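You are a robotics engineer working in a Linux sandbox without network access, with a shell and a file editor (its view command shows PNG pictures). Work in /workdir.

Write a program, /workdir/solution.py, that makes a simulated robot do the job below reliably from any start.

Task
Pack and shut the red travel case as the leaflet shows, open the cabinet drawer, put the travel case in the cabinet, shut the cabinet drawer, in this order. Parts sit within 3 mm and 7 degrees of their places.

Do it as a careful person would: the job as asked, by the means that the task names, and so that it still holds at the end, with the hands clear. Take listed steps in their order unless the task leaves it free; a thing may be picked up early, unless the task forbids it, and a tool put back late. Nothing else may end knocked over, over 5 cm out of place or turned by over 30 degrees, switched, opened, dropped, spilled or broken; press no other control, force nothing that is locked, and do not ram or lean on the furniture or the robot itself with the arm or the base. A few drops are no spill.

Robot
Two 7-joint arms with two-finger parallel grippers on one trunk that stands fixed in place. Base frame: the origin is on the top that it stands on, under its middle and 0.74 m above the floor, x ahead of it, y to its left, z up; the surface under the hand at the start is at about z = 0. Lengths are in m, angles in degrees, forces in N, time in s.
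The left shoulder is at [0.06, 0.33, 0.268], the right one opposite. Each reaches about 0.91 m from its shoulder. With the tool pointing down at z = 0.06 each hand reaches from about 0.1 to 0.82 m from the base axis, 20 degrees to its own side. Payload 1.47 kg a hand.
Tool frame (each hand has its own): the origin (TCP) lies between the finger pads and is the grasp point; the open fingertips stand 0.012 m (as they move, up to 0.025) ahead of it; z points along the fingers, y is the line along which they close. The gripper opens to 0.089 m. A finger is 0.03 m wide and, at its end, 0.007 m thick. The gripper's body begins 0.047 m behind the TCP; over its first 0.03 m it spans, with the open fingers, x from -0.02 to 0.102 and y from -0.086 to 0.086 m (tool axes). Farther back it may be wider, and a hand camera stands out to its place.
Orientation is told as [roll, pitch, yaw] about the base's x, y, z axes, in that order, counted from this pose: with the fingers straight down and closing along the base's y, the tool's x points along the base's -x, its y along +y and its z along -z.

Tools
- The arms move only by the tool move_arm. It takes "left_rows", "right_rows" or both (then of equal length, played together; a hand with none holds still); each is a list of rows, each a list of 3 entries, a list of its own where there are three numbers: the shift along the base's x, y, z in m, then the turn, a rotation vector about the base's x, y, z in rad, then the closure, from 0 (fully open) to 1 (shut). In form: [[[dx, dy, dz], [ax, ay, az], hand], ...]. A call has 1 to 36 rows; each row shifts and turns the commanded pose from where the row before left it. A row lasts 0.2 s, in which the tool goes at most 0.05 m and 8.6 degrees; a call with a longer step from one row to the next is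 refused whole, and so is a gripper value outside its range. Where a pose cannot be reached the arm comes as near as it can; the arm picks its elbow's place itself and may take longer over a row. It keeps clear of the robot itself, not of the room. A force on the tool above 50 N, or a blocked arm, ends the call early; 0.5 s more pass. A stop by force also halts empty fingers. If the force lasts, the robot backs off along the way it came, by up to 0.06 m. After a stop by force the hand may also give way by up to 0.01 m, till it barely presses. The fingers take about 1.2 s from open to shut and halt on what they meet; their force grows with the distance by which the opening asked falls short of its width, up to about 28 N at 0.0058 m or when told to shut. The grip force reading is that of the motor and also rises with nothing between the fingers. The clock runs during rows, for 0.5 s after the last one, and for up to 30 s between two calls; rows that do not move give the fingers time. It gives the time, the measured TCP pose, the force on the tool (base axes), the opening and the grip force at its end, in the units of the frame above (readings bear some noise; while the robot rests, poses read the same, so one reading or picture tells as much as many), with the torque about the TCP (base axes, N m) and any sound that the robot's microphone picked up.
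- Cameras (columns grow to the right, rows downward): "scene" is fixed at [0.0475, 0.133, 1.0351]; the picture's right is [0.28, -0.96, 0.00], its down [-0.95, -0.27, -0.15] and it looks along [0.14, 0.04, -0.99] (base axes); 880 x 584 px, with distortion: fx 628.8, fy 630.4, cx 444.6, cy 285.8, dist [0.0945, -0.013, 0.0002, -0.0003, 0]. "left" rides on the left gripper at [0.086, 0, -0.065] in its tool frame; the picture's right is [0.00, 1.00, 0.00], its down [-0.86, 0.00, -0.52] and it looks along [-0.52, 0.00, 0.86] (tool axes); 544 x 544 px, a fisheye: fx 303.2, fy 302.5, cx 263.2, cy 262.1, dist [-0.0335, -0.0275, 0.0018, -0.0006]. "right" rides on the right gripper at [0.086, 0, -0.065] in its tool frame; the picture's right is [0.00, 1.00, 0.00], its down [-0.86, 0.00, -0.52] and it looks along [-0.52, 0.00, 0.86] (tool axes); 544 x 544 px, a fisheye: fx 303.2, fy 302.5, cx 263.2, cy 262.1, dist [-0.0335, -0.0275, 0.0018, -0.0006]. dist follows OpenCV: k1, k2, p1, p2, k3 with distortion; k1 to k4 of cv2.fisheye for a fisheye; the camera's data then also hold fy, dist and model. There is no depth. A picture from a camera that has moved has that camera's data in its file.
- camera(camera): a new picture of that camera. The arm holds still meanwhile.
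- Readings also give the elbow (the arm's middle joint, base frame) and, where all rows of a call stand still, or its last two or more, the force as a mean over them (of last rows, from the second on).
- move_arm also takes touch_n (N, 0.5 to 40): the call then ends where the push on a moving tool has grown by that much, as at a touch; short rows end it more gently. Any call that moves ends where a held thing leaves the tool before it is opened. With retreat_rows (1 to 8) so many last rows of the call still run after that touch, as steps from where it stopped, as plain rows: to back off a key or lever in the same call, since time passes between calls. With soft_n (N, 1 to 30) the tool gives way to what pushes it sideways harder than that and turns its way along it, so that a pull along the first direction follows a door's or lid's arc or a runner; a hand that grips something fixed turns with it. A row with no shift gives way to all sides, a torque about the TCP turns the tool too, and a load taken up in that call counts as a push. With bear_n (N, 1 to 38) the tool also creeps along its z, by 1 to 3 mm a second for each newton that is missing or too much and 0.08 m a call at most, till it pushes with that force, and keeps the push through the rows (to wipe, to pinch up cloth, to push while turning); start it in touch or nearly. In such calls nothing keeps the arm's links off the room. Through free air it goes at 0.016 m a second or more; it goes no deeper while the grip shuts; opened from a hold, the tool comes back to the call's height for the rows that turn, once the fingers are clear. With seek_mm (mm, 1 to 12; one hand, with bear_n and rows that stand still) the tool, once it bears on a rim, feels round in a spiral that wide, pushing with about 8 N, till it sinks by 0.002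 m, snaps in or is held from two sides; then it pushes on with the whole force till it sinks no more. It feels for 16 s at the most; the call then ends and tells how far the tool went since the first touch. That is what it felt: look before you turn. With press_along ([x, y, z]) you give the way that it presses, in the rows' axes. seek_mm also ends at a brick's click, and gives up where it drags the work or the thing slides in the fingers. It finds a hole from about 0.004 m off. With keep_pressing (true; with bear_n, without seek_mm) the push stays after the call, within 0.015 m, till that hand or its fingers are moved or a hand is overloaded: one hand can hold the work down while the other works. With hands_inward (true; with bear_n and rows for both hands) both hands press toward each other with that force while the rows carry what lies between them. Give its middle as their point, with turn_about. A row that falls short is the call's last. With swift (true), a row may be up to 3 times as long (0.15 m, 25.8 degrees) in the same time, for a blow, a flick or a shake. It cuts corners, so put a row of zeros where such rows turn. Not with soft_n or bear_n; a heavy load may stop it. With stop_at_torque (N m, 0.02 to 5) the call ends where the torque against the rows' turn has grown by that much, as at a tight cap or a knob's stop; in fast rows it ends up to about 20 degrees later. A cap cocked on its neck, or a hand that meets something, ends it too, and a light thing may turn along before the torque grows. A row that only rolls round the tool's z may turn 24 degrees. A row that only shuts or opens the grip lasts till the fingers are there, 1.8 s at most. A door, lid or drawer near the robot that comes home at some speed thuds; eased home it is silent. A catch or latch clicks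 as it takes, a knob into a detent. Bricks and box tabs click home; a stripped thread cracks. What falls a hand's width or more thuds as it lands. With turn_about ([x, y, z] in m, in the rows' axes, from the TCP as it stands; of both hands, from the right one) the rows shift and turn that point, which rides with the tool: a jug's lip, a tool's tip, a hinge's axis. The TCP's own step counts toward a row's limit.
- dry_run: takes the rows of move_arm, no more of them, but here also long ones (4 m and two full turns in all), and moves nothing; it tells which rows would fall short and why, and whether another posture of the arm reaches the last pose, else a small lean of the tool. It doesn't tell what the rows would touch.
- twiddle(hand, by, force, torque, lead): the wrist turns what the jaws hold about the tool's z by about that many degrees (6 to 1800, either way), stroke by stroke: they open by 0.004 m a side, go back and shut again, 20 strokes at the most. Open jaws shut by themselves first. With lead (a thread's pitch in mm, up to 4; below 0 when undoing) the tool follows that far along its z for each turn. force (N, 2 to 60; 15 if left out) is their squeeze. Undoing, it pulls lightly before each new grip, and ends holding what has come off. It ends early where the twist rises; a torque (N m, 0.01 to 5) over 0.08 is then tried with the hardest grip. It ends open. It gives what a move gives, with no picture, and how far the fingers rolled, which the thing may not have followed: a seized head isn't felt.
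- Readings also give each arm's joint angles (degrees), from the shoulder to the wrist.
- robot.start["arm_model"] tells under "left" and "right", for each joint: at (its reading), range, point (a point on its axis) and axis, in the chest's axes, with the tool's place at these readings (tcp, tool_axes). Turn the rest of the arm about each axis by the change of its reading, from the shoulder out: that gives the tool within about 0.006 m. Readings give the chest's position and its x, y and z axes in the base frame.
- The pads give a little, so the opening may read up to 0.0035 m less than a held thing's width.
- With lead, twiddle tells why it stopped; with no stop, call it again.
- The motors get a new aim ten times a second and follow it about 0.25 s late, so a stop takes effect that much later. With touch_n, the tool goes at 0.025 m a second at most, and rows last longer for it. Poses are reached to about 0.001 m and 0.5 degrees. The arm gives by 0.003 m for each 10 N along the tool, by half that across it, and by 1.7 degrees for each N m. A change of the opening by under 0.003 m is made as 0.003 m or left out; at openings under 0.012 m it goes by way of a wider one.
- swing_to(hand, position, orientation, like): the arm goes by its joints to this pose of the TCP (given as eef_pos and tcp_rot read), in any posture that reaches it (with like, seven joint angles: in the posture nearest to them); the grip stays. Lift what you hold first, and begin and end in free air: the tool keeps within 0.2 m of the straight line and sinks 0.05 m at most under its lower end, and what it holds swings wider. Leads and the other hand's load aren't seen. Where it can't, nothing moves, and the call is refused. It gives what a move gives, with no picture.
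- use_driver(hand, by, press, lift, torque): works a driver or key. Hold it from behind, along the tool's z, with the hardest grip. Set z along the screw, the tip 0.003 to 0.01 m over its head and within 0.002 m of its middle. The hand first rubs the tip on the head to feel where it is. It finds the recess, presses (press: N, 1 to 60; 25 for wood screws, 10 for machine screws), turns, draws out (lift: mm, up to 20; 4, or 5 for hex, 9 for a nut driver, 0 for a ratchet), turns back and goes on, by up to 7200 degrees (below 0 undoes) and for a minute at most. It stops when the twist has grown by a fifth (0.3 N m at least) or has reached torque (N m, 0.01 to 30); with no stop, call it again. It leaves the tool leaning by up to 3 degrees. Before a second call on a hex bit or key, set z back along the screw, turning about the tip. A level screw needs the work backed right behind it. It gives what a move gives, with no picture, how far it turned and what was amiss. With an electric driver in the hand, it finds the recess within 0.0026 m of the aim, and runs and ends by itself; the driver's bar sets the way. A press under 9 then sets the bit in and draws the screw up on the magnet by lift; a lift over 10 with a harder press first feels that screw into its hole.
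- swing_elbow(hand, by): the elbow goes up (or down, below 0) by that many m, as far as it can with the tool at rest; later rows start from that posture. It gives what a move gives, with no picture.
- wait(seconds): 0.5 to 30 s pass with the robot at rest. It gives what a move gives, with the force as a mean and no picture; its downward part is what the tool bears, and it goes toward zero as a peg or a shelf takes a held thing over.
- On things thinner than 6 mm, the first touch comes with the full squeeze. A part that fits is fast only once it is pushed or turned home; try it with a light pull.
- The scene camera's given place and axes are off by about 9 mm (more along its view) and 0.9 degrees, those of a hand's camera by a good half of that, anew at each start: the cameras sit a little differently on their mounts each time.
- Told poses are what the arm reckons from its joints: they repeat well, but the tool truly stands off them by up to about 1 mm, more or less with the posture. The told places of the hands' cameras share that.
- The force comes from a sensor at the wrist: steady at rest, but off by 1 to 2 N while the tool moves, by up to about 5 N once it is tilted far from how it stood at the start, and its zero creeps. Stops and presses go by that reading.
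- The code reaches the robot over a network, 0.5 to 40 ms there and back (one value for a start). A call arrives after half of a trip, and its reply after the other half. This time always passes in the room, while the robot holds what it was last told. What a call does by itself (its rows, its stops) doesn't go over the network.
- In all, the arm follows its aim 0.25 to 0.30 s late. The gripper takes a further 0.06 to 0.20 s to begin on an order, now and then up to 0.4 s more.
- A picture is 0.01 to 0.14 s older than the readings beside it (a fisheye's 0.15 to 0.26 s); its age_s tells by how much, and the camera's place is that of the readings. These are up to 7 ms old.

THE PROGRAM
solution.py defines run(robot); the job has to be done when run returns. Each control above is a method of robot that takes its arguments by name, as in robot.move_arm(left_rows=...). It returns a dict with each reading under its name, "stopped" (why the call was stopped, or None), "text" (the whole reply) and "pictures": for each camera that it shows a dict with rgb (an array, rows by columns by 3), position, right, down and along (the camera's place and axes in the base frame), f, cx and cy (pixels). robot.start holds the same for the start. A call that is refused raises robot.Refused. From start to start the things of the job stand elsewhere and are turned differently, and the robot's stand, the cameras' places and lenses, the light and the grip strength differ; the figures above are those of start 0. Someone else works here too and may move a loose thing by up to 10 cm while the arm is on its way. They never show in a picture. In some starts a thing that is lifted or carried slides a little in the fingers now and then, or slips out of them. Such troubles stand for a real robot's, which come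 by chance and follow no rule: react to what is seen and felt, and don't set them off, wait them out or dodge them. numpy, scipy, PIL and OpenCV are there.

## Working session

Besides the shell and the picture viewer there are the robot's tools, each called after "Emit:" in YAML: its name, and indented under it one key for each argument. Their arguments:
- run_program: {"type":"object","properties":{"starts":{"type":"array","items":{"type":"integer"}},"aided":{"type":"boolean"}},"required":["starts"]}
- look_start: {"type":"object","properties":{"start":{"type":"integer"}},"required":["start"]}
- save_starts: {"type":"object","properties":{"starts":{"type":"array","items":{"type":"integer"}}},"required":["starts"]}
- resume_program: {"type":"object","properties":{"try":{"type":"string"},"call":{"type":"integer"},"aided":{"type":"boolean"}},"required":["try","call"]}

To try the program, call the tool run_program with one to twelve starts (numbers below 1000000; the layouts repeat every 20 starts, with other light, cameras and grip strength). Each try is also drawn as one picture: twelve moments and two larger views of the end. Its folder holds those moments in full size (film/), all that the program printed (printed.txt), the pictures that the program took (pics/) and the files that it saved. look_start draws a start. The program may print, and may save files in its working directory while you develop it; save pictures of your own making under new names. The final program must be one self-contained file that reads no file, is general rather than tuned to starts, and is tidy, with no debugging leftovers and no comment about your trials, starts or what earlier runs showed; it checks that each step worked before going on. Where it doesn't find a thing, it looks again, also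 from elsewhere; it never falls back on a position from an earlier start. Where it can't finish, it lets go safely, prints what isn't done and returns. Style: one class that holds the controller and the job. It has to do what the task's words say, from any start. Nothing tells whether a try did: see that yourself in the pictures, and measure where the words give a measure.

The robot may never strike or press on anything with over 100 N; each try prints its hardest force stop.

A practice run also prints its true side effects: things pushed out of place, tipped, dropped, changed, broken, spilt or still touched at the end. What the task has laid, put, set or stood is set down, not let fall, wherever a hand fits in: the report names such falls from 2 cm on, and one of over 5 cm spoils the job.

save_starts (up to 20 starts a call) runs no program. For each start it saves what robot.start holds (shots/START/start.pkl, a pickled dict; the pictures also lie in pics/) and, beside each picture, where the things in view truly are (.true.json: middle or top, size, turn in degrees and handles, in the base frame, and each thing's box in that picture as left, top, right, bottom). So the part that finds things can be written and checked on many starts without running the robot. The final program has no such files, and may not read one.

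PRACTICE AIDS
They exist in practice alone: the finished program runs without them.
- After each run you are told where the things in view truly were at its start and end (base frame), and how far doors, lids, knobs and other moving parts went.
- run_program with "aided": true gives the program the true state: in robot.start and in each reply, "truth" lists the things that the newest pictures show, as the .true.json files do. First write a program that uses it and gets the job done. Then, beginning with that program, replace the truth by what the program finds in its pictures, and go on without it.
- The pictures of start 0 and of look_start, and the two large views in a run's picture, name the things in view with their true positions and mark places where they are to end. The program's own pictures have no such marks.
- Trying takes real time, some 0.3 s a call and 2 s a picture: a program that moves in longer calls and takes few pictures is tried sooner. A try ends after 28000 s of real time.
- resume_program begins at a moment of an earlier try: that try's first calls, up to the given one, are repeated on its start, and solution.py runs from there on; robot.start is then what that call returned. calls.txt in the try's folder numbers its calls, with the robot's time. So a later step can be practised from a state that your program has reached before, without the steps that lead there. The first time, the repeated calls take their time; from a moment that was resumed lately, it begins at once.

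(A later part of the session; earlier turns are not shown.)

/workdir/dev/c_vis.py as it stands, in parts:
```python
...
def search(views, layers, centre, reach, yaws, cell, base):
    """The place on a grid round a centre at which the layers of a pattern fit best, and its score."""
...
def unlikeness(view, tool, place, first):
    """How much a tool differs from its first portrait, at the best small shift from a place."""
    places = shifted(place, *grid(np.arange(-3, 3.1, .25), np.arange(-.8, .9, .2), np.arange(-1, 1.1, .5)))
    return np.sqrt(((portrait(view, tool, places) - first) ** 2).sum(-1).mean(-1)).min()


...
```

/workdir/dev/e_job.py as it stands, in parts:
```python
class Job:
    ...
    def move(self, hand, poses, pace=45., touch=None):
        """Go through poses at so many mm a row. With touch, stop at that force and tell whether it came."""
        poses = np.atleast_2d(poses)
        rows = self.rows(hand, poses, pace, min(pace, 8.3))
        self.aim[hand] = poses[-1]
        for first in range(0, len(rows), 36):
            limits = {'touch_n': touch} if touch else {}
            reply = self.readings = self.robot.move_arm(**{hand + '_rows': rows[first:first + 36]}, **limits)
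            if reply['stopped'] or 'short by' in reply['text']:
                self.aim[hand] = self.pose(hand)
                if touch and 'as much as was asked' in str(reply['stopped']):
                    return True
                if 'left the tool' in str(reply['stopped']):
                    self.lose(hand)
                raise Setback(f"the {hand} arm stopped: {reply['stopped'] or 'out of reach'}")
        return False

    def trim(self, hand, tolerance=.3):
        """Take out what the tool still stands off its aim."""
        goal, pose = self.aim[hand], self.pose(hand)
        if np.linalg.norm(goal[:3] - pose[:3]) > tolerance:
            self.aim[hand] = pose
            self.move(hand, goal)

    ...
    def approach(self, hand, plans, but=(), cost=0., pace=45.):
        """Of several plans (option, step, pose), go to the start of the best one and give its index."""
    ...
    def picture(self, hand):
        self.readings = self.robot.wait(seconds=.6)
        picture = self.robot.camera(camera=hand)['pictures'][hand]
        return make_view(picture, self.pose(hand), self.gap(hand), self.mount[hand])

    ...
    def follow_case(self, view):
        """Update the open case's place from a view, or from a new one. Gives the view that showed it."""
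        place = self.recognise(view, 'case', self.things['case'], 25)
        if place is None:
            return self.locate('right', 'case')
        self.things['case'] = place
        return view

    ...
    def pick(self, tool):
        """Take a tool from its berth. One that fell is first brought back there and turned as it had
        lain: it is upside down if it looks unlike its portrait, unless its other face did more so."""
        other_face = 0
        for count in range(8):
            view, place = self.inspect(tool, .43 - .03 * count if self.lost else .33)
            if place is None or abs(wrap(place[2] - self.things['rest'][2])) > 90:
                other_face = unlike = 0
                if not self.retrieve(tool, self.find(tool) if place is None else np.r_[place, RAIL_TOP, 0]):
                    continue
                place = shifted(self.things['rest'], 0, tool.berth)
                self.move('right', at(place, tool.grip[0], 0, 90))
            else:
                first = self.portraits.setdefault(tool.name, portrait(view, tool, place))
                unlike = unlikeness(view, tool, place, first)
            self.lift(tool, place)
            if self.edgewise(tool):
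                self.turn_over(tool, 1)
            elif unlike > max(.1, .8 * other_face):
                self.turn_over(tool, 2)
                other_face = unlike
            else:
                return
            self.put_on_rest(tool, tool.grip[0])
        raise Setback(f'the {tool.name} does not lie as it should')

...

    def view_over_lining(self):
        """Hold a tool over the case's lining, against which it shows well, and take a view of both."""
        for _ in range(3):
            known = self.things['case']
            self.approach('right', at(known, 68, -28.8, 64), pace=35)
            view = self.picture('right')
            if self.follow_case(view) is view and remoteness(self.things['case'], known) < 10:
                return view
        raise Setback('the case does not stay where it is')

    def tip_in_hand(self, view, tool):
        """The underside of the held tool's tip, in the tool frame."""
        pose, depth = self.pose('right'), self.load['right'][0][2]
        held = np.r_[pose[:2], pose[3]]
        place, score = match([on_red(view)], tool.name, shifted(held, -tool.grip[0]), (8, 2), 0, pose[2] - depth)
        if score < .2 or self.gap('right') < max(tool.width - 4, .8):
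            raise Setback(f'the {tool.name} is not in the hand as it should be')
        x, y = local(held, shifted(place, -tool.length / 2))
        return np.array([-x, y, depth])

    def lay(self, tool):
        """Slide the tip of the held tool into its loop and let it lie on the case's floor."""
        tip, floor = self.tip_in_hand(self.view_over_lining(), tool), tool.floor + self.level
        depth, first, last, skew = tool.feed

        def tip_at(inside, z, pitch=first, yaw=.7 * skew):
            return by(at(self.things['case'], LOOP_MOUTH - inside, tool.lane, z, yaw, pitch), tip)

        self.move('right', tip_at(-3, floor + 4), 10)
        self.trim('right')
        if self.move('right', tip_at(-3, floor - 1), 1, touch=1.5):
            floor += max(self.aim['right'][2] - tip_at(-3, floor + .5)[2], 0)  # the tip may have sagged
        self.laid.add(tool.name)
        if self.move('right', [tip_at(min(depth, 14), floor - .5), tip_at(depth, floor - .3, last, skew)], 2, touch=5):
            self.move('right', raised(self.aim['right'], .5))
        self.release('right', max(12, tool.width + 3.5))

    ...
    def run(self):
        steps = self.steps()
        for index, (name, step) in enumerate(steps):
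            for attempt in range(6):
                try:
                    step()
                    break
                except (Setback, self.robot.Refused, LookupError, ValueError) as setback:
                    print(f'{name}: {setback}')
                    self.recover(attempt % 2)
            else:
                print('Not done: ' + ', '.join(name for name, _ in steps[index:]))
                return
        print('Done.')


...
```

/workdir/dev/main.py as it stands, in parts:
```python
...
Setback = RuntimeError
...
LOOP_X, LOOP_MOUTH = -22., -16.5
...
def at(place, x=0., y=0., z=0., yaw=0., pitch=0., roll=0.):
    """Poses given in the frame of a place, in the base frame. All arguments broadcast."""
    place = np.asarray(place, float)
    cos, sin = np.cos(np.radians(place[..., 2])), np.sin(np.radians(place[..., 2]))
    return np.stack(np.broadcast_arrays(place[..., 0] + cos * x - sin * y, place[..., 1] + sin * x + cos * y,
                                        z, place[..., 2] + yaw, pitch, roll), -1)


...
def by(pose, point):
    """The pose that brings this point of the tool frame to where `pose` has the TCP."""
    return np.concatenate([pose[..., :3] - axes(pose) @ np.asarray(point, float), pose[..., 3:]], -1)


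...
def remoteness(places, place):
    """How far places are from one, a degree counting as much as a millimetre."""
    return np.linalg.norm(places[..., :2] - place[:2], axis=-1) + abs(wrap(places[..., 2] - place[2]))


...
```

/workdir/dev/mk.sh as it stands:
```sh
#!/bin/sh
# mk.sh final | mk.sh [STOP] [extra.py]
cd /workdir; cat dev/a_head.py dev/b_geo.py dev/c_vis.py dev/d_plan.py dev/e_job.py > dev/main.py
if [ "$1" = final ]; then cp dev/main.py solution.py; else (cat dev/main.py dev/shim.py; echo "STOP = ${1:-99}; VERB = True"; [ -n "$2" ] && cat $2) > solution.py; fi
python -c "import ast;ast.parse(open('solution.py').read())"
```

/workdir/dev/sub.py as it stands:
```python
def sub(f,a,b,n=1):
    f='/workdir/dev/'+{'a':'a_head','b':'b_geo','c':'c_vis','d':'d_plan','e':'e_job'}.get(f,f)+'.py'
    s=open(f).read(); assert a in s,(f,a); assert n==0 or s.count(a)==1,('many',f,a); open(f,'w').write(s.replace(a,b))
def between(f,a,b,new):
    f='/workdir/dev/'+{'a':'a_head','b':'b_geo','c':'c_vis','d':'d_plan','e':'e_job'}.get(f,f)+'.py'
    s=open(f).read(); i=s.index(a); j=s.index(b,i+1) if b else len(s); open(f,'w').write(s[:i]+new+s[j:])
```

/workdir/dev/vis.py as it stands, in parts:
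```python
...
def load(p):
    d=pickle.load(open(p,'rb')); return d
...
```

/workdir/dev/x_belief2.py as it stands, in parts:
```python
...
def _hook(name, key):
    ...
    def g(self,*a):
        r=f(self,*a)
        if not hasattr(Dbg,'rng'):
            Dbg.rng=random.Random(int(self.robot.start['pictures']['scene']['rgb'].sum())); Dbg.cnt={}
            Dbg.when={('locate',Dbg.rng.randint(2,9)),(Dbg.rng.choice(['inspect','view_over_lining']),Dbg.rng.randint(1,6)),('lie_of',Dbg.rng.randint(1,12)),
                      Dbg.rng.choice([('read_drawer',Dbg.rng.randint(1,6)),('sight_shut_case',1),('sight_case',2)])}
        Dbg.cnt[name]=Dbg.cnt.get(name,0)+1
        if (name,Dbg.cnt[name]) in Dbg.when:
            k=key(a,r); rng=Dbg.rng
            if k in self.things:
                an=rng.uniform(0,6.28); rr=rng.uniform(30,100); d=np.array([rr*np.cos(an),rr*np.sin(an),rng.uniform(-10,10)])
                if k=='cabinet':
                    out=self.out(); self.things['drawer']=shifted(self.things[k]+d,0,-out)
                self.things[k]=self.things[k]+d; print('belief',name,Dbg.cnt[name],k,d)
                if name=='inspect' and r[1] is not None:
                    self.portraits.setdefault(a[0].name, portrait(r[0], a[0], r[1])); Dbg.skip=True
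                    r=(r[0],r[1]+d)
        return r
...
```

View /workdir/v/a.png

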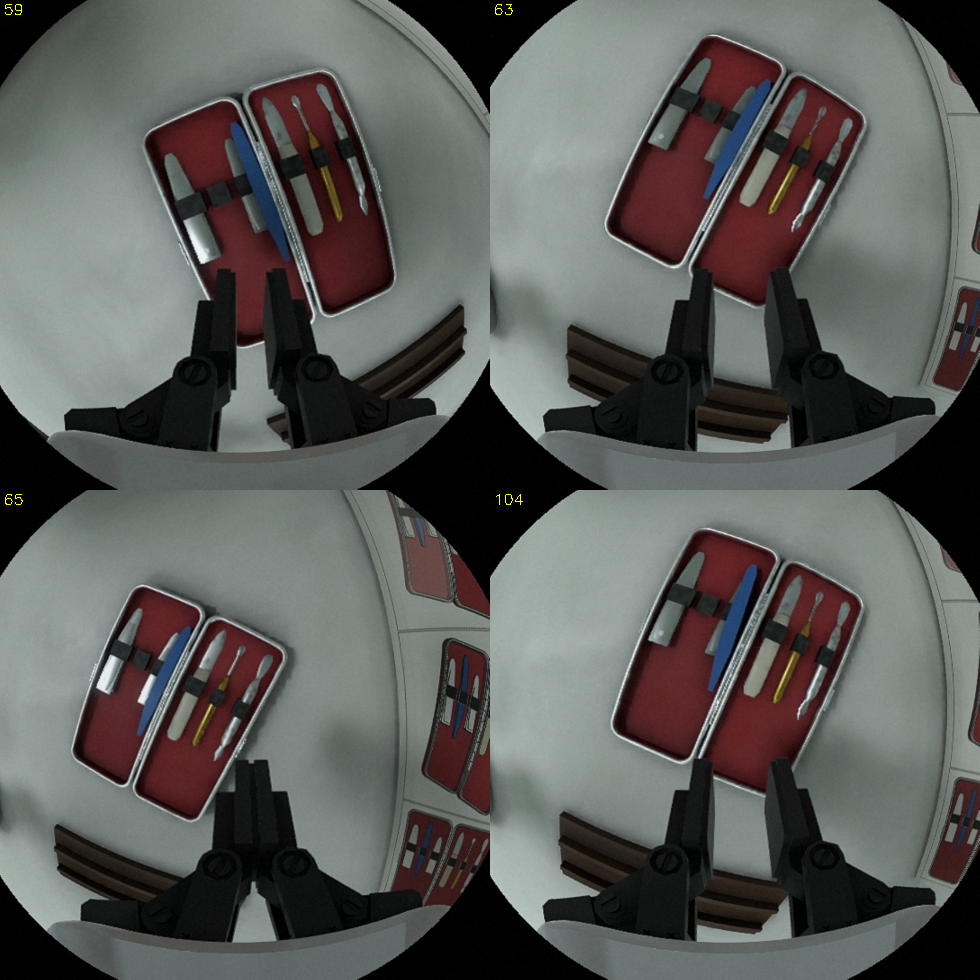

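```bash
cd /workdir && cat > /tmp/ed.py <<'EOF'
exec(open('dev/sub.py').read())
between('e','    def view_over_lining(self):','    def tip_in_hand(','''    def view_of_case(self):
        """A view from where the right hand is, in which the case must still be about where it was."""
        known, view = self.things['case'], self.picture('right')
        if self.follow_case(view) is not view or remoteness(self.things['case'], known) > 10:
            raise Setback('the case has been moved')
        return view

''')
sub('e','''        tip, floor = self.tip_in_hand(self.view_over_lining(), tool), tool.floor + self.level
''','''        self.approach('right', at(self.things['case'], 68, -28.8, 64), pace=35)
        tip = self.tip_in_hand(self.view_of_case(), tool)
        case, floor = self.things['case'], tool.floor + self.level
''')
sub('e','''            return by(at(self.things['case'], LOOP_MOUTH - inside, tool.lane, z, yaw, pitch), tip)

        self.move('right', tip_at(-3, floor + 4), 10)
        self.trim('right')
''','''            return by(at(case, LOOP_MOUTH - inside, tool.lane, z, yaw, pitch), tip)

        if self.move('right', tip_at(-3, floor + 4), 10, touch=6):
            raise Setback(f'the {tool.name} met something on the way down')
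        self.view_of_case()
        self.trim('right')
''')
sub('e','''                if 'left the tool' in str(reply['stopped']):
''','''                if 'left the tool' in str(reply['stopped']) and len(self.load[hand]):
''')
EOF
python /tmp/ed.py; sed -i 's/view_over_lining/view_of_case/g; s/Dbg.rng.choice(\[.inspect.,.view_of_case.\]),Dbg.rng.randint(1,6))/"view_of_case",2*Dbg.rng.randint(1,6)-1),("inspect",Dbg.rng.randint(1,9))/' dev/x_belief2.py; grep -n "when=" dev/x_belief2.py; dev/mk.sh 99 dev/x_belief2.py; 
# any unexplained moves while nothing is touched?
for f in runs/0[5-8]*/log.txt; do awk -v f=$f '/^== /{s=$2} /MOVED/ && (s==0||s==1||s==4){print f, s, $0}' $f; done | cut -c1-200 | head -20
```

```text
10:            Dbg.when={('locate',Dbg.rng.randint(2,9)),("view_of_case",2*Dbg.rng.randint(1,6)-1),("inspect",Dbg.rng.randint(1,9)),('lie_of',Dbg.rng.randint(1,12)),
runs/055_start14/log.txt 4     MOVED caset [-4 -1  0] 0
runs/066_start12/log.txt 4     MOVED caset [-3  1  0] 1
runs/066_start17/log.txt 4     MOVED caset [-3 -1  0] 2
runs/073_start43/log.txt 4     MOVED caset [-3  3  0] 1
runs/073_start46/log.txt 4     MOVED caset [-3  0  0] -2
runs/074_start60/log.txt 4     MOVED caset [-3  0  0] 0
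runs/074_start61/log.txt 4     MOVED caset [-3  1  0] 0
runs/074_start70/log.txt 4     MOVED caset [ 2 -3  0] -1
runs/080_start78/log.txt 4     MOVED caset [-3 -1  0] 1
runs/080_start79/log.txt 4     MOVED caset [-3  0  0] 0
runs/083_start108/log.txt 4     MOVED caset [-3  0  0] 1
runs/083_start89/log.txt 4     MOVED caset [-1 -3  0] 0
runs/083_start91/log.txt 4     MOVED caset [-3 -1  0] 0
runs/085_start112/log.txt 4     MOVED caset [ 14 -26   0] 4
runs/085_start115/log.txt 4     MOVED caset [-3  1  0] -1
runs/086_start110/log.txt 4     MOVED caset [-3 -1  0] -1
```

Emit:
run_program:
  starts: [120,122,123,124,125,126]
  aided: true

```text
start 120: the program ran to its end; ended at 1271 s after 858 calls; force stops 0; side effects: none; picture: runs/088_start120/film.png
truly, at the start (base frame, m): travel case middle [0.162, 0.135, 0.007], turned 154.0 degrees; knurled cuticle pusher middle [0.143, -0.052, 0.02], turned -118.0 degrees; brass ear pick middle [0.228, -0.097, 0.02], turned -118.0 degrees; pocket nail file middle [0.172, -0.067, 0.02], turned -118.0 degrees; fingernail clipper middle [0.115, -0.037, 0.021], turned -118.0 degrees; slant tweezers middle [0.256, -0.112, 0.021], turned -118.0 degrees; toenail clipper middle [0.2, -0.082, 0.022], turned -118.0 degrees; cabinet drawer middle [0.366, 0.438, 0.034], slid to 0.0 (shut 0.0, open 0.135); manicure leaflet middle [0.57, 0.03, 0.133], turned -88.0 degrees; one drawer cabinet middle [0.394, 0.429, 0.046], turned -108.0 degrees; tool rest middle [0.186, -0.074, 0.009], turned -118.0 degrees; toenail clipper elastic middle [0.188, 0.139, 0.008], slid to -0.0 (shut 0.0, open 0.004); slant tweezers elastic middle [0.181, 0.124, 0.007], slid to -0.0 (shut 0.0, open 0.004); fingernail clipper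 elastic middle [0.174, 0.11, 0.007], slid to -0.0 (shut 0.0, open 0.004); pocket nail file elastic middle [0.163, 0.088, 0.009], slid to -0.0 (shut 0.0, open 0.004); brass ear pick elastic middle [0.156, 0.073, 0.009], slid to -0.0 (shut 0.0, open 0.004)
truly, at the end (base frame, m): cabinet drawer middle [0.366, 0.438, 0.034], slid to -0.0 (shut 0.0, open 0.135); one drawer cabinet middle [0.393, 0.429, 0.046], turned -108.0 degrees
truly, parts that move: cabinet drawer slides from 0 (shut) to 135 (open) mm: 0 at the start, 0 to 134.6 on the way, -0 at the end; toenail clipper elastic slides from 0 (shut) to 4 (open) mm: -0 at the start, -0 to 0.4 on the way, 0.3 at the end; slant tweezers elastic slides from 0 (shut) to 4 (open) mm: -0 at the start, -0 to 0.5 on the way, 0.5 at the end; fingernail clipper elastic slides from 0 (shut) to 4 (open) mm: -0 at the start, -0 to 0.5 on the way, 0.4 at the end; pocket nail file elastic slides from 0 (shut) to 4 (open) mm: -0 at the start, -0 to 0.3 on the way, 0.3 at the end; brass ear pick elastic slides from 0 (shut) to 4 (open) mm: -0 at the start, -0 to 0.3 on the way, 0.3 at the end; knurled cuticle pusher elastic slides from 0 (shut) to 4 (open) mm: -0 at the start, -0 to 0.3 on the way, 0.3 at the end; travel case lid turns from 0 (shut) to 180 (open) degrees: 180 at the start, -0 to 181 on the way, -0 at the end
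belief locate 6 case [-90.1   5.1  -2.5]
make room to work: the grip missed
belief view_of_case 9 case [-28.7 -44.4   4.3]
pack the toenail clipper: the case has been moved
belief lie_of 12 case [ 59.9 -49.9   1.1]
belief inspect 7 rest [17.7 83.5  9. ]
solution.py:497: RuntimeWarning: divide by zero encountered in log
  return np.stack([np.log(green) * (abs(x) < tool.length / 2 - 3), blue], -1)
solution.py:497: RuntimeWarning: invalid value encountered in multiply
  return np.stack([np.log(green) * (abs(x) < tool.length / 2 - 3), blue], -1)
pack the tweezers: a surface is not where it seems
pack the tweezers: the case has been moved
belief sight_case 2 shut case [-63.3  32.1  -6.9]
Done.

start 122: the program ran to its end; ended at 1384 s after 940 calls; force stops 0; side effects: none; picture: runs/088_start122/film.png
truly, at the start (base frame, m): travel case middle [0.295, 0.043, 0.007], turned 86.0 degrees; knurled cuticle pusher middle [0.264, -0.227, 0.02], turned -81.0 degrees; brass ear pick middle [0.359, -0.212, 0.02], turned -81.0 degrees; pocket nail file middle [0.296, -0.222, 0.02], turned -81.0 degrees; fingernail clipper middle [0.233, -0.232, 0.021], turned -81.0 degrees; slant tweezers middle [0.391, -0.206, 0.021], turned -81.0 degrees; toenail clipper middle [0.327, -0.217, 0.022], turned -81.0 degrees; cabinet drawer middle [0.37, 0.321, 0.034], slid to 0.0 (shut 0.0, open 0.135); manicure leaflet middle [0.611, -0.136, 0.133], turned -90.0 degrees; one drawer cabinet middle [0.396, 0.309, 0.046], turned -115.0 degrees; toenail clipper elastic middle [0.309, 0.02, 0.008], slid to -0.0 (shut 0.0, open 0.004); slant tweezers elastic middle [0.292, 0.021, 0.007], slid to -0.0 (shut 0.0, open 0.004); fingernail clipper elastic middle [0.276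, 0.022, 0.007], slid to -0.0 (shut 0.0, open 0.004); pocket nail file elastic middle [0.252, 0.024, 0.009], slid to -0.0 (shut 0.0, open 0.004); tool rest middle [0.312, -0.219, 0.009], turned -81.0 degrees; brass ear pick elastic middle [0.236, 0.025, 0.009], slid to -0.0 (shut 0.0, open 0.004)
truly, at the end (base frame, m): cabinet drawer middle [0.369, 0.321, 0.034], slid to 0.0 (shut 0.0, open 0.135); one drawer cabinet middle [0.395, 0.308, 0.046], turned -115.0 degrees
truly, parts that move: cabinet drawer slides from 0 (shut) to 135 (open) mm: 0 at the start, 0 to 135 on the way, 0 at the end; toenail clipper elastic slides from 0 (shut) to 4 (open) mm: -0 at the start, -0 to 0.5 on the way, 0.4 at the end; slant tweezers elastic slides from 0 (shut) to 4 (open) mm: -0 at the start, -0 to 0.5 on the way, 0.4 at the end; fingernail clipper elastic slides from 0 (shut) to 4 (open) mm: -0 at the start, -0 to 0.5 on the way, 0.3 at the end; pocket nail file elastic slides from 0 (shut) to 4 (open) mm: -0 at the start, -0 to 0.3 on the way, 0.3 at the end; brass ear pick elastic slides from 0 (shut) to 4 (open) mm: -0 at the start, -0 to 0.3 on the way, 0.3 at the end; knurled cuticle pusher elastic slides from 0 (shut) to 4 (open) mm: -0 at the start, -0 to 0.3 on the way, 0.3 at the end; travel case lid turns from 0 (shut) to 180 (open) degrees: 180 at the start, -0 to 181 on the way, -0 at the end
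belief locate 5 case [-44.6  23.1  -4.4]
make room to work: the grip missed
belief inspect 2 rest [48.4 65.5 -3.4]
pack the ear pick: a surface is not where it seems
belief lie_of 4 case [ 3.1 32.5  9.4]
belief view_of_case 11 case [-18.7 -34.    2.7]
pack the tweezers: the case has been moved
belief sight_case 2 shut case [45.1 13.7 -9. ]
Done.

start 123: the program ran to its end; ended at 1815 s after 1325 calls; force stops 0; side effects: none; picture: runs/088_start123/film.png
truly, at the start (base frame, m): travel case middle [0.315, 0.017, 0.007], turned 7.0 degrees; knurled cuticle pusher middle [0.314, -0.146, 0.02], turned -121.0 degrees; brass ear pick middle [0.396, -0.196, 0.02], turned -121.0 degrees; pocket nail file middle [0.341, -0.163, 0.02], turned -121.0 degrees; fingernail clipper middle [0.286, -0.129, 0.021], turned -121.0 degrees; slant tweezers middle [0.423, -0.213, 0.021], turned -121.0 degrees; toenail clipper middle [0.368, -0.179, 0.022], turned -121.0 degrees; cabinet drawer middle [0.47, 0.379, 0.034], slid to 0.0 (shut 0.0, open 0.135); one drawer cabinet middle [0.498, 0.382, 0.046], turned -84.0 degrees; manicure leaflet middle [0.603, -0.065, 0.133], turned -94.0 degrees; tool rest middle [0.355, -0.171, 0.009], turned -121.0 degrees; toenail clipper elastic middle [0.296, -0.001, 0.008], slid to -0.0 (shut 0.0, open 0.004); slant tweezers elastic middle [0.294, 0.016, 0.007], slid to -0.0 (shut 0.0, open 0.004); fingernail clipper elastic middle [0.292, 0.031, 0.007], slid to -0.0 (shut 0.0, open 0.004); pocket nail file elastic middle [0.289, 0.056, 0.009], slid to -0.0 (shut 0.0, open 0.004); brass ear pick elastic middle [0.287, 0.072, 0.009], slid to -0.0 (shut 0.0, open 0.004)
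truly, at the end (base frame, m): travel case middle [0.465, 0.379, 0.03], turned -84.0 degrees; cabinet drawer middle [0.47, 0.38, 0.034], slid to -0.0 (shut 0.0, open 0.135); travel case lid middle [0.465, 0.379, 0.046], turned to -0.0 degrees (shut 0.0, open 180.0); one drawer cabinet middle [0.498, 0.383, 0.046], turned -84.0 degrees
truly, parts that move: cabinet drawer slides from 0 (shut) to 135 (open) mm: 0 at the start, 0 to 135 on the way, -0 at the end; toenail clipper elastic slides from 0 (shut) to 4 (open) mm: -0 at the start, -0 to 0.6 on the way, 0.5 at the end; slant tweezers elastic slides from 0 (shut) to 4 (open) mm: -0 at the start, -0 to 0.5 on the way, 0.4 at the end; fingernail clipper elastic slides from 0 (shut) to 4 (open) mm: -0 at the start, -0 to 0.4 on the way, 0.3 at the end; pocket nail file elastic slides from 0 (shut) to 4 (open) mm: -0 at the start, -0 to 0.3 on the way, 0.3 at the end; brass ear pick elastic slides from 0 (shut) to 4 (open) mm: -0 at the start, -0 to 0.7 on the way, 0.3 at the end; knurled cuticle pusher elastic slides from 0 (shut) to 4 (open) mm: -0 at the start, -0 to 0.3 on the way, 0.3 at the end; travel case lid turns from 0 (shut) to 180 (open) degrees: 180 at the start, -0 to 181 on the way, -0 at the end
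pack the ear pick: the right arm stopped: stopped in row 7 (right hand): the held thing left the tool; the commanded pose is now the measured one
belief locate 8 case [62.4 69.7  2.9]
pack the ear pick: the grip missed the ear pick
belief inspect 5 rest [-66.4  41.6  -4.7]
pack the ear pick: the grip missed the ear pick
belief lie_of 5 case [-36.4 -47.2   2.7]
pack the ear pick: the right arm finds no way there
pack the nail file: a surface is not where it seems
belief view_of_case 9 case [25.  71.5  9.6]
pack the toenail clipper: the case was not where it had been
belief sight_shut_case 1 shut case [-34.9  19.3  -7.3]
put the case in the drawer: the fingers met something on the way down
Done.

start 124: the program ran to its end; ended at 1053 s after 771 calls; force stops 0; side effects: none; picture: runs/088_start124/film.png
truly, at the start (base frame, m): travel case middle [0.203, 0.089, 0.007], turned -26.0 degrees; knurled cuticle pusher middle [0.253, -0.087, 0.02], turned -111.0 degrees; brass ear pick middle [0.343, -0.121, 0.02], turned -111.0 degrees; pocket nail file middle [0.283, -0.098, 0.02], turned -111.0 degrees; fingernail clipper middle [0.223, -0.076, 0.021], turned -111.0 degrees; slant tweezers middle [0.373, -0.132, 0.021], turned -111.0 degrees; toenail clipper middle [0.313, -0.11, 0.022], turned -111.0 degrees; cabinet drawer middle [0.438, 0.335, 0.034], slid to 0.0 (shut 0.0, open 0.135); one drawer cabinet middle [0.463, 0.321, 0.046], turned -120.0 degrees; manicure leaflet middle [0.553, -0.102, 0.133], turned -82.0 degrees; tool rest middle [0.298, -0.104, 0.009], turned -111.0 degrees; travel case lid middle [0.229, 0.141, 0.004], turned to 180.0 degrees (shut 0.0, open 180.0); pocket nail file elastic middle [0.202, 0.136,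 0.009], slid to -0.0 (shut 0.0, open 0.004); brass ear pick elastic middle [0.209, 0.151, 0.009], slid to -0.0 (shut 0.0, open 0.004); knurled cuticle pusher elastic middle [0.216, 0.165, 0.009], slid to -0.0 (shut 0.0, open 0.004); fingernail clipper elastic middle [0.191, 0.114, 0.007], slid to -0.0 (shut 0.0, open 0.004)
truly, at the end (base frame, m): cabinet drawer middle [0.438, 0.335, 0.034], slid to 0.0 (shut 0.0, open 0.135)
truly, parts that move: cabinet drawer slides from 0 (shut) to 135 (open) mm: 0 at the start, 0 to 135 on the way, 0 at the end; travel case lid turns from 0 (shut) to 180 (open) degrees: 180 at the start, -0 to 181 on the way, -0 at the end; pocket nail file elastic slides from 0 (shut) to 4 (open) mm: -0 at the start, -0 to 0.3 on the way, 0.3 at the end; brass ear pick elastic slides from 0 (shut) to 4 (open) mm: -0 at the start, -0 to 0.3 on the way, 0.3 at the end; knurled cuticle pusher elastic slides from 0 (shut) to 4 (open) mm: -0 at the start, -0 to 0.3 on the way, 0.3 at the end; fingernail clipper elastic slides from 0 (shut) to 4 (open) mm: -0 at the start, -0 to 0.5 on the way, 0.3 at the end; toenail clipper elastic slides from 0 (shut) to 4 (open) mm: -0 at the start, -0 to 0.5 on the way, 0.4 at the end; slant tweezers elastic slides from 0 (shut) to 4 (open) mm: -0 at the start, -0 to 0.5 on the way, 0.4 at the end
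belief locate 5 case [41.9 34.4 -5.2]
feel the height of the case: a surface is not where it seems
belief view_of_case 7 case [ 4.7 85.8  1.7]
pack the fingernail clipper: the case has been moved
belief lie_of 8 case [ 62.9 -48.9  -8.5]
pack the tweezers: the right arm stopped: out of reach
belief sight_case 2 shut case [-39.8  39.5   4.2]
Done.

start 125: the program ran to its end; ended at 1325 s after 927 calls; force stops 0; side effects: none; picture: runs/088_start125/film.png
truly, at the start (base frame, m): travel case middle [0.358, -0.07, 0.007], turned 7.0 degrees; knurled cuticle pusher middle [0.301, -0.208, 0.02], turned -91.0 degrees; brass ear pick middle [0.397, -0.209, 0.02], turned -91.0 degrees; pocket nail file middle [0.333, -0.208, 0.02], turned -91.0 degrees; fingernail clipper middle [0.269, -0.207, 0.021], turned -91.0 degrees; slant tweezers middle [0.429, -0.21, 0.021], turned -91.0 degrees; toenail clipper middle [0.365, -0.209, 0.022], turned -91.0 degrees; cabinet drawer middle [0.425, 0.262, 0.034], slid to 0.0 (shut 0.0, open 0.135); one drawer cabinet middle [0.454, 0.26, 0.046], turned -93.0 degrees; tool rest middle [0.349, -0.209, 0.009], turned -91.0 degrees; toenail clipper elastic middle [0.338, -0.088, 0.008], slid to -0.0 (shut 0.0, open 0.004); slant tweezers elastic middle [0.336, -0.072, 0.007], slid to -0.0 (shut 0.0, open 0.004); fingernail clipper elastic middle [0.334, -0.056, 0.007], slid to -0.0 (shut 0.0, open 0.004); pocket nail file elastic middle [0.331, -0.031, 0.009], slid to -0.0 (shut 0.0, open 0.004); brass ear pick elastic middle [0.328, -0.015, 0.009], slid to -0.0 (shut 0.0, open 0.004); travel case lid middle [0.35, -0.012, 0.004], turned to 180.0 degrees (shut 0.0, open 180.0)
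truly, at the end (base frame, m): cabinet drawer middle [0.423, 0.264, 0.034], slid to 0.0 (shut 0.0, open 0.135)
truly, parts that move: cabinet drawer slides from 0 (shut) to 135 (open) mm: 0 at the start, 0 to 135 on the way, 0 at the end; toenail clipper elastic slides from 0 (shut) to 4 (open) mm: -0 at the start, -0 to 0.3 on the way, 0.3 at the end; slant tweezers elastic slides from 0 (shut) to 4 (open) mm: -0 at the start, -0 to 0.5 on the way, 0.4 at the end; fingernail clipper elastic slides from 0 (shut) to 4 (open) mm: -0 at the start, -0 to 0.4 on the way, 0.3 at the end; pocket nail file elastic slides from 0 (shut) to 4 (open) mm: -0 at the start, -0 to 0.4 on the way, 0.3 at the end; brass ear pick elastic slides from 0 (shut) to 4 (open) mm: -0 at the start, -0 to 0.4 on the way, 0.3 at the end; travel case lid turns from 0 (shut) to 180 (open) degrees: 180 at the start, -0 to 181 on the way, -0 at the end; knurled cuticle pusher elastic slides from 0 (shut) to 4 (open) mm: -0 at the start, -0 to 0.3 on the way, 0.3 at the end
belief locate 3 case [ 43.8 -51.6  -2.6]
make room to work: the grip missed
belief lie_of 4 case [ 12.8 -63.3  -1.9]
belief inspect 4 rest [ 39.7 -17.6  -4.4]
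pack the fingernail clipper: a surface is not where it seems
belief view_of_case 7 case [ 26.3 -70.5   6. ]
pack the fingernail clipper: the case has been moved
belief sight_case 2 shut case [-56.2  55.8  -4.2]
Done.

start 126: the program ran to its end; ended at 1517 s after 1018 calls; force stops 0; side effects: none; picture: runs/088_start126/film.png
truly, at the start (base frame, m): travel case middle [0.406, -0.07, 0.007], turned -4.0 degrees; knurled cuticle pusher middle [0.311, -0.305, 0.02], turned -81.0 degrees; brass ear pick middle [0.406, -0.29, 0.02], turned -81.0 degrees; pocket nail file middle [0.343, -0.3, 0.02], turned -81.0 degrees; fingernail clipper middle [0.279, -0.31, 0.021], turned -81.0 degrees; slant tweezers middle [0.437, -0.285, 0.021], turned -81.0 degrees; toenail clipper middle [0.374, -0.295, 0.022], turned -81.0 degrees; cabinet drawer middle [0.367, 0.246, 0.034], slid to 0.0 (shut 0.0, open 0.135); one drawer cabinet middle [0.391, 0.23, 0.046], turned -124.0 degrees; knurled cuticle pusher elastic middle [0.389, 0.006, 0.009], slid to -0.0 (shut 0.0, open 0.004); brass ear pick elastic middle [0.388, -0.011, 0.009], slid to -0.0 (shut 0.0, open 0.004); travel case lid middle [0.41, -0.012, 0.004], turned to 180.0 degrees (shut 0.0, open 180.0); pocket nail file elastic middle [0.387, -0.027, 0.009], slid to -0.0 (shut 0.0, open 0.004); toenail clipper elastic middle [0.383, -0.084, 0.008], slid to -0.0 (shut 0.0, open 0.004); fingernail clipper elastic middle [0.385, -0.052, 0.007], slid to -0.0 (shut 0.0, open 0.004); slant tweezers elastic middle [0.384, -0.068, 0.007], slid to -0.0 (shut 0.0, open 0.004)
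truly, at the end (base frame, m): cabinet drawer middle [0.366, 0.246, 0.034], slid to 0.0 (shut 0.0, open 0.135)
truly, parts that move: cabinet drawer slides from 0 (shut) to 135 (open) mm: 0 at the start, 0 to 135 on the way, 0 at the end; knurled cuticle pusher elastic slides from 0 (shut) to 4 (open) mm: -0 at the start, -0 to 0.3 on the way, 0.3 at the end; brass ear pick elastic slides from 0 (shut) to 4 (open) mm: -0 at the start, -0 to 0.3 on the way, 0.3 at the end; travel case lid turns from 0 (shut) to 180 (open) degrees: 180 at the start, -0 to 181 on the way, -0 at the end; pocket nail file elastic slides from 0 (shut) to 4 (open) mm: -0 at the start, -0 to 0.3 on the way, 0.3 at the end; toenail clipper elastic slides from 0 (shut) to 4 (open) mm: -0 at the start, -0 to 0.4 on the way, 0.3 at the end; fingernail clipper elastic slides from 0 (shut) to 4 (open) mm: -0 at the start, -0 to 0.4 on the way, 0.3 at the end; slant tweezers elastic slides from 0 (shut) to 4 (open) mm: -0 at the start, -0 to 0.5 on the way, 0.4 at the end
belief locate 3 case [-63.8 -67.1   5.1]
make room to work: the grip missed
belief lie_of 3 case [ 10.7 -33.3  -3.9]
pack the ear pick: the case has been moved
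belief view_of_case 7 case [-42.  -27.1  -6.9]
pack the fingernail clipper: the case has been moved
belief inspect 6 rest [46.2 41.7 -5.4]
pack the fingernail clipper: the grip missed the fingernail clipper
pack the fingernail clipper: the case has been moved
belief sight_case 2 shut case [-68.7  -9.2  -1.6]
Done.
```

```bash
cd /workdir && grep -B12 "out of reach" runs/088_start124/log.txt | grep -v "^    match\|^    fit" | cut -c1-220; echo; grep -B14 "nail file: a surface" runs/088_start123/log.txt | grep -v "^    match\|^    fit" | cut -c1-170; echo; grep -B22 "clipper: the case has been moved" runs/088_start126/log.txt | tail -23 | cut -c1-150; python - <<'EOF'
import re,glob,numpy as np
out=[]
for d in sorted(glob.glob('runs/088_start*')):
    L=open(d+'/log.txt').read().split('\n')
    for i,l in enumerate(L):
        if l.startswith('  tip_in_hand'):
            f=lambda x:(np.array(re.search(r'\[(.*?)\]',x)[1].split(','),float),int(re.search(r', (\d+)\)$',x)[1]))
            a=[x for x in L[i-4:i] if x.startswith('    fit case (')]; b=[x for x in L[i+1:i+7] if x.startswith('    fit case')]; s=[x for x in L[i+1:i+7] if x.startswith('    match case')]
            if a and b and 'None' not in b[0] and not any('belief' in x for x in L[i-3:i]):
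                (p,n),(q,m)=f(a[-1]),f(b[0]); c,sn=np.cos(np.radians(p[2])),np.sin(np.radians(p[2])); e=q-p
                out.append([c*e[0]+sn*e[1],c*e[1]-sn*e[0],e[2],n,m,float(s[0].split()[-1])])
            elif b and 'None' in b[0]: print(d,i,'None')
o=np.array(out); np.set_printoptions(precision=2,suppress=True); print(len(o),o.min(0),o.max(0),o.std(0))
EOF
```

```text
    DRY right hand would fall short: row 10, 11 (row 10: the arm would meet the other arm; short by 0.006 m and 0.0 degrees; no clear posture reaches the last pose from here; it does with the tool turned by [11.0, -9.0, 
    dry run fails right [ 241.3   18.4  100.6 -181.7    0.     0. ] [ 194.3  127.5   71.6 -221.7   18.     0. ]
    DRY right hand would fall short: row 16 (row 16: the arm would meet the other arm; short by 0.015 m and 1.0 degrees; no clear posture reaches the last pose from here; it does with the tool turned by [11.0, -9.0, 5.0]
    dry run fails right [ 241.3   18.4   71.6 -181.7    0.     0. ] [ 194.3  127.5   71.6 -221.7   18.     0. ]
    DRY right hand would fall short: row 8 (row 8: the arm would meet the other arm; short by 0.007 m and 3.0 degrees; no clear posture reaches the last pose from here; it does with the tool turned by [11.0, -9.0, 5.0] d
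    dry run fails right [ 241.3   18.4   55.6 -181.7    0.     0. ] [ 194.3  127.5   71.6 -221.7   18.     0. ]
    DRY right hand would fall short: row 8, 9 (row 8: the arm would meet the other arm; short by 0.007 m and 3.0 degrees; no clear posture reaches the last pose from here; it does with the tool turned by [11.0, -9.0, 5.0
    dry run fails right [ 241.3   18.4   55.6 -181.7    0.     0. ] [ 194.3  127.5   71.6 -221.7   18.     0. ]
    DRY right hand would fall short: row 9, 10, 11 (row 9: the arm would meet the other arm; short by 0.007 m and 3.0 degrees; no clear posture reaches the last pose from here; it does with the tool turned by [11.0, -9.0
    dry run fails right [ 241.3   18.4   55.6 -181.7    0.     0. ] [ 194.3  127.5   71.6 -221.7   18.     0. ]
    DRY right hand would fall short: row 11 (row 11: the arm would meet the other arm; short by 0.005 m and 2.0 degrees; no clear posture reaches the last pose from here; it does with the tool turned by [-14.0, 4.0, -3.0
    dry run fails right [ 241.3   18.4   71.6 -181.7    0.     0. ] [ 211.1  140.8   71.6 -241.7   18.     0. ]
    FAILED right [212.  137.4  71.3 119.6  17.5   0.1] to [ 211.1  140.8   71.6 -241.7   18.     0. ] j [ 90  26 -14 109  -6  58 140] ['right hand out of reach, approached as far as the arm can: row 1 (row 1: the arm wou
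pack the tweezers: the right arm stopped: out of reach
    FAILED right [212.  137.5  71.4 119.6  17.5   0.1] to [205.4 149.2 149.2 119.6  17.5   0.1] j [ 90  26 -14 109  -6  58 140] ['right hand out of reach, approached as far as the arm can: row 1 (row 1: the arm would mee

    MOVED pickb [19 17  0] 1
  pic 112 right [344.6  54.8  70.8 135.   17.9   0.1] j [ 43  19  17 120 -30  49 126] t=968
    true lie [-21.2  27.3  -2. ]
  lie_of ear pick [-21.6  28.   -2. ]
== 7 pack the nail file call 750 t=968 real 588
  pic 113 right [ 321.2 -195.5   89.8 -121.4    0.    -0.1] j [ 34 -20  -7 162  -4  37 -28] t=975
   TRUE nail file [ 341. -162.   20.] -115.0 tilt 0
   unlike 0.000
    touch right True [ 334.2 -182.    49.2 -114.3    0.1   -0.1] off [0.5 0.1 2.1] F [-0.5 -0.7  0.3] gap 22.8  stopped in row 2 (right hand): the force on the tool chang
pack the nail file: a surface is not where it seems

   unlike 0.332
    touch right False [ 275.4 -337.6   47.7  -81.2    0.1    0.1] off [-0.1  0.4  0.6] F [ 0.  -0.2  0.2] gap 24.8  
    touch right True [ 275.5 -337.5   42.8  -81.2    0.1    0.1] off [-0.   0.5  4.7] F [-0.1 -0.1  0.4] gap 24.8  stopped in row 7 (right hand): the 
    closed right [ 275.9 -340.8   45.6  -80.7    0.1    0.1] gap 10.0 grip 27.7 F [-0.2  0.1  0.3] j [ 15 -31 -29 178 -27  33 -84]
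    closed left [ 372.8 -110.1  137.4 -104.7  -44.8    0.4] gap 9.6 grip 27.6 F [ 0.9  0.  -0.3] j [ 19  13  26 126  66  34  64]
    closed right [ 360.7 -157.6  116.9 -105.    44.7   -0.2] gap 6.4 grip 27.5 F [-0.6 -0.5  0.1] j [ 71 -39 -62 170  31  11 -96]
    closed left [ 373.  -110.1  137.  -104.9  -45.1    0.4] gap 4.4 grip 25.7 F [ 1.2 -0.2 -0.3] j [ 19  13  26 126  66  35  64]
    closed right [ 360.2 -157.4  116.8 -104.9   44.7   -0.1] gap 10.0 grip 28.1 F [-1.3 -0.2  0.4] j [ 71 -39 -62 170  31  11 -96]
    touch right True [ 276.4 -340.2   42.6  -81.     0.1   -0.1] off [ 0.2 -0.7  1.6] F [-0.6 -0.3  0.7] gap 10.0  stopped in row 8 (right hand): the 
  pic 63 right [ 275.1 -339.2   89.7  -80.5   -0.3    0.1] j [ 15 -45 -23 176 -23  48 -86] t=823
    match fingernail clipper [ 270.1 -311.7  -80.9] d [ 1.6 -1.6  0. ] 0.73
    match fingernail clipper [ 271.9 -322.8   99.1] d [-12.8   1.6   0. ] 0.61
   TRUE fingernail clipper [ 272. -315.   21.] -81.0 tilt 0
   unlike 0.070
    touch right False [ 273.4 -339.2   47.4  -80.5   -0.3    0.1] off [-1.1  0.2  0.3] F [-0.6  0.   0.5] gap 24.8  
    touch right True [ 274.1 -338.9   42.6  -80.5   -0.3    0.1] off [-0.4  0.5  4.5] F [-0.4 -0.6  0.3] gap 24.8  stopped in row 7 (right hand): the 
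    closed right [ 274.9 -341.3   45.7  -81.1    0.2    0. ] gap 10.0 grip 28.0 F [ 0.  -0.1  0.2] j [ 14 -31 -27 178 -26  33 -85]
    MOVED clipf [ 17 158  19] -55
  pic 64 right [ 269.8 -175.5   64.6 -136.4    0.1   -0.2] j [ 32 -22   4 170   3  32 -10] t=837
    match case [ 353.4 -134.8 -136.4] d [-20.  -0.   0.] 0.71
    fit case (array([ 352.9, -135.2, -136.8]), 94)
    touch right True [ 276.8 -339.4   49.4  -81.     0.2    0.2] off [0.6 0.1 4.2] F [-0.3 -0.2  0.1] gap 10.0  stopped in row 8 (right hand): the for
pack the fingernail clipper: the case has been moved
36 [-1.27 -0.95 -0.2  89.   65.    0.44] [  6.68   0.67   0.4  119.   104.     0.88] [1.23 0.35 0.15 9.21 7.9  0.14]
```

```bash
cd /workdir && grep "TRUE finger\|unlike\|belief\|^pack" runs/088_start126/log.txt | cut -c1-150 | head -30; python dev/t17.py 87 88 | tail -30; python dev/t23.py 88 | tail
```

```text
belief locate 3 case [-63.8 -67.1   5.1]
   unlike 0.000
belief lie_of 3 case [ 10.7 -33.3  -3.9]
   unlike 0.000
pack the ear pick: the case has been moved
   unlike 0.052
   unlike 0.000
   TRUE fingernail clipper [ 273. -311.   21.] -81.0 tilt 0
   unlike 0.000
belief view_of_case 7 case [-42.  -27.1  -6.9]
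pack the fingernail clipper: the case has been moved
   TRUE fingernail clipper [ 279. -312.   21.] -81.0 tilt 0
belief inspect 6 rest [46.2 41.7 -5.4]
pack the fingernail clipper: the grip missed the fingernail clipper
   TRUE fingernail clipper [ 279. -312.   21.] -81.0 tilt 0
   unlike 0.124
   TRUE fingernail clipper [ 273. -314.   19.] -81.0 tilt 175
   unlike 0.332
   TRUE fingernail clipper [ 272. -315.   21.] -81.0 tilt 0
   unlike 0.070
pack the fingernail clipper: the case has been moved
   TRUE fingernail clipper [ 274. -314.   21.] -81.0 tilt 0
   unlike 0.065
   unlike 0.000
   unlike 0.000
belief sight_case 2 shut case [-68.7  -9.2  -1.6]
087_start116 |  0.4/ 0.5  0.4/ 0.7  |  0.0/ 0.2  0.4/-0.3  | -1.2/-1.1  0.8/ 0.5  |  0.8/ 0.8  0.0/-0.3  |  0.0/-0.2 -0.4/-1.5  |  0.0/-0.5  0.8/ 0.4 
087_start117 |  0.4/ 0.7  1.1/ 0.4  |  0.0/ 0.7 -0.8/-0.9  |  0.9/ 1.0  0.8/ 1.4  |  1.2/ 0.7  0.0/-0.4  |  1.2/ 1.3 -0.4/-0.8  |  0.8/ 1.2  0.4/ 0.5 
087_start118 |  0.8/ 1.1  0.8/ 0.3  |  0.4/ 0.7 -0.4/-1.2  | -0.8/-0.4  0.8/ 0.3  |  1.2/ 1.4 -0.4/-1.4  |  0.8/ 0.7  0.4/-0.4  |  0.4/ 0.1  0.4/-0.5 
087_start119 |  0.0/ 0.6  0.0/-0.5  | -1.6/-0.9 -0.4/-0.6  | -0.3/-0.5 -0.8/-0.8  |  1.2/ 1.4  1.2/ 0.2  | -0.8/-1.0  0.8/ 0.3  |  0.4/ 1.0  0.0/-0.6 
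087_start120 |  0.0/-0.1  0.8/ 0.8  |  0.0/-0.2 -0.4/-0.3  | -1.2/-1.2  1.2/ 0.6  |  0.0/ 0.1 -0.8/-1.1  |  0.0/-0.1  0.0/-1.1 
087_start121 |  1.2/ 1.1  0.4/-0.6  |  0.4/ 0.6 -0.8/-1.2  | -0.8/-0.7  0.8/ 0.4  |  0.4/-0.1  0.0/-1.2  |  0.0/-0.5  0.0/-1.5  |  1.2/ 1.5  0.0/-0.9 
088_start120 | -0.8/-0.5  0.8/ 0.8  |  0.4/ 1.1  0.0/ 0.1  | -0.8/-0.4  0.8/ 0.9  |  0.0/ 0.3  0.8/-0.2  |  0.8/ 1.3  0.0/-1.0  | -0.8/ 0.0  0.4/-0.2 
088_start122 |  1.2/ 1.0  1.2/ 1.8  |  1.2/ 1.6  0.0/ 0.5  |  0.8/ 0.9  1.2/ 0.7  |  0.4/ 0.0  0.4/-0.2  |  0.0/ 0.0  0.0/ 0.2  |  0.8/ 0.7  0.4/-0.1 
088_start123 | -1.6/-2.0  0.8/ 0.4  |  0.0/ 0.8 -0.8/-1.5  | -0.8/-1.3  0.8/ 0.1  |  0.8/ 0.8  1.2/-0.0  | -0.8/-0.6  0.0/-1.0  | -0.9/ 0.1  0.9/ 0.2 
088_start124 | -0.4/ 0.5  0.8/ 0.6  |  0.8/ 1.9 -0.4/-0.7  | -0.8/-0.5  0.8/ 0.5  |  0.4/ 0.5  0.4/-0.5  |  0.4/ 0.5  0.4/-0.5  |  0.8/ 0.2  0.0/-0.6 
088_start125 | -2.0/-0.5  0.8/-0.0  |  0.8/ 1.9 -0.4/-1.2  |  0.0/ 0.8 -0.8/-1.7  |  0.4/ 1.2  0.8/ 0.3  |  1.2/ 1.8  0.0/-0.6  |  0.8/ 1.5  0.4/-0.2 
088_start126 |  0.0/-0.4  1.2/ 0.7  |  0.4/ 0.6 -0.4/-1.2  |  1.2/ 0.0  0.4/-0.3  |  0.8/-0.1 -0.4/-1.2  |  1.6/ 1.0 -0.4/-1.4  |  1.2/ 1.5  0.0/-0.9 
cuticle pusher       true [ 0.2  0.4 -1.2] [0.9 0.6 1.3] true-seen [ 0.2 -0.3  0.1] [0.5 0.5 0.2]
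ear pick             true [ 0.7 -0.7 -0.6] [0.8 0.6 0.7] true-seen [ 0.5 -0.3 -0.1] [0.4 0.4 0.3]
nail file            true [-0.3  0.2  1.6] [0.8 0.8 1.4] true-seen [ 0.  -0.3 -0. ] [0.5 0.4 0.5]
fingernail clipper   true [ 0.6 -0.5 -0.1] [0.5 0.6 0.5] true-seen [-0.  -0.8 -0.1] [0.4 0.3 0.5]
toenail clipper      true [ 0.4 -0.8  0.3] [0.8 0.6 0.4] true-seen [-0.  -0.8  0. ] [0.3 0.4 0.3]
tweezers             true [ 0.7 -0.3  0.3] [0.7 0.5 1.3] true-seen [ 0.2 -0.6 -0.1] [0.5 0.3 0.5]
cuticle pusher       6 end [-0.2  1.4 -0.4] [0.8 0.4 0.8] change [ 0.1  0.3 -0. ] [0.5 0.5 0.2] [0.7 0.9 0.3]
ear pick             6 end [ 1.2  0.3 -0.9] [0.4 0.3 0.8] change [ 0.   0.5 -0.1] [0.2 0.5 0.3] [0.3 1.4 0.5]
nail file            6 end [-0.   1.1  1.5] [0.8 0.7 1.4] change [-0.1  0.4  0. ] [0.4 0.4 0.4] [0.9 1.3 0.7]
fingernail clipper   6 end [ 0.8 -0.2 -0.1] [0.2 0.6 0.7] change [0.2 0.1 0. ] [0.3 0.3 0.3] [0.7 0.4 0.5]
toenail clipper      6 end [ 0.5 -0.8 -0.1] [1.  0.4 0.5] change [-0.1 -0.1 -0.2] [0.3 0.3 0.2] [0.6 0.7 0.5]
tweezers             6 end [ 0.7 -0.3  0.6] [0.6 0.4 1.3] change [-0.  -0.1 -0. ] [0.2 0.1 0.1] [0.4 0.3 0.3]
```

```bash
cd /workdir && cat > /tmp/ed.py <<'EOF'
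exec(open('dev/sub.py').read())
sub('e','''                unlike = unlikeness(view, tool, place, first)
''','''                unlike = unlikeness(view, tool, place, first) if self.lost or count else 0
''')
sub('e','for attempt in range(6):','for attempt in range(8):')
EOF
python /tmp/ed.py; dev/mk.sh
```

```text
(no output)
```

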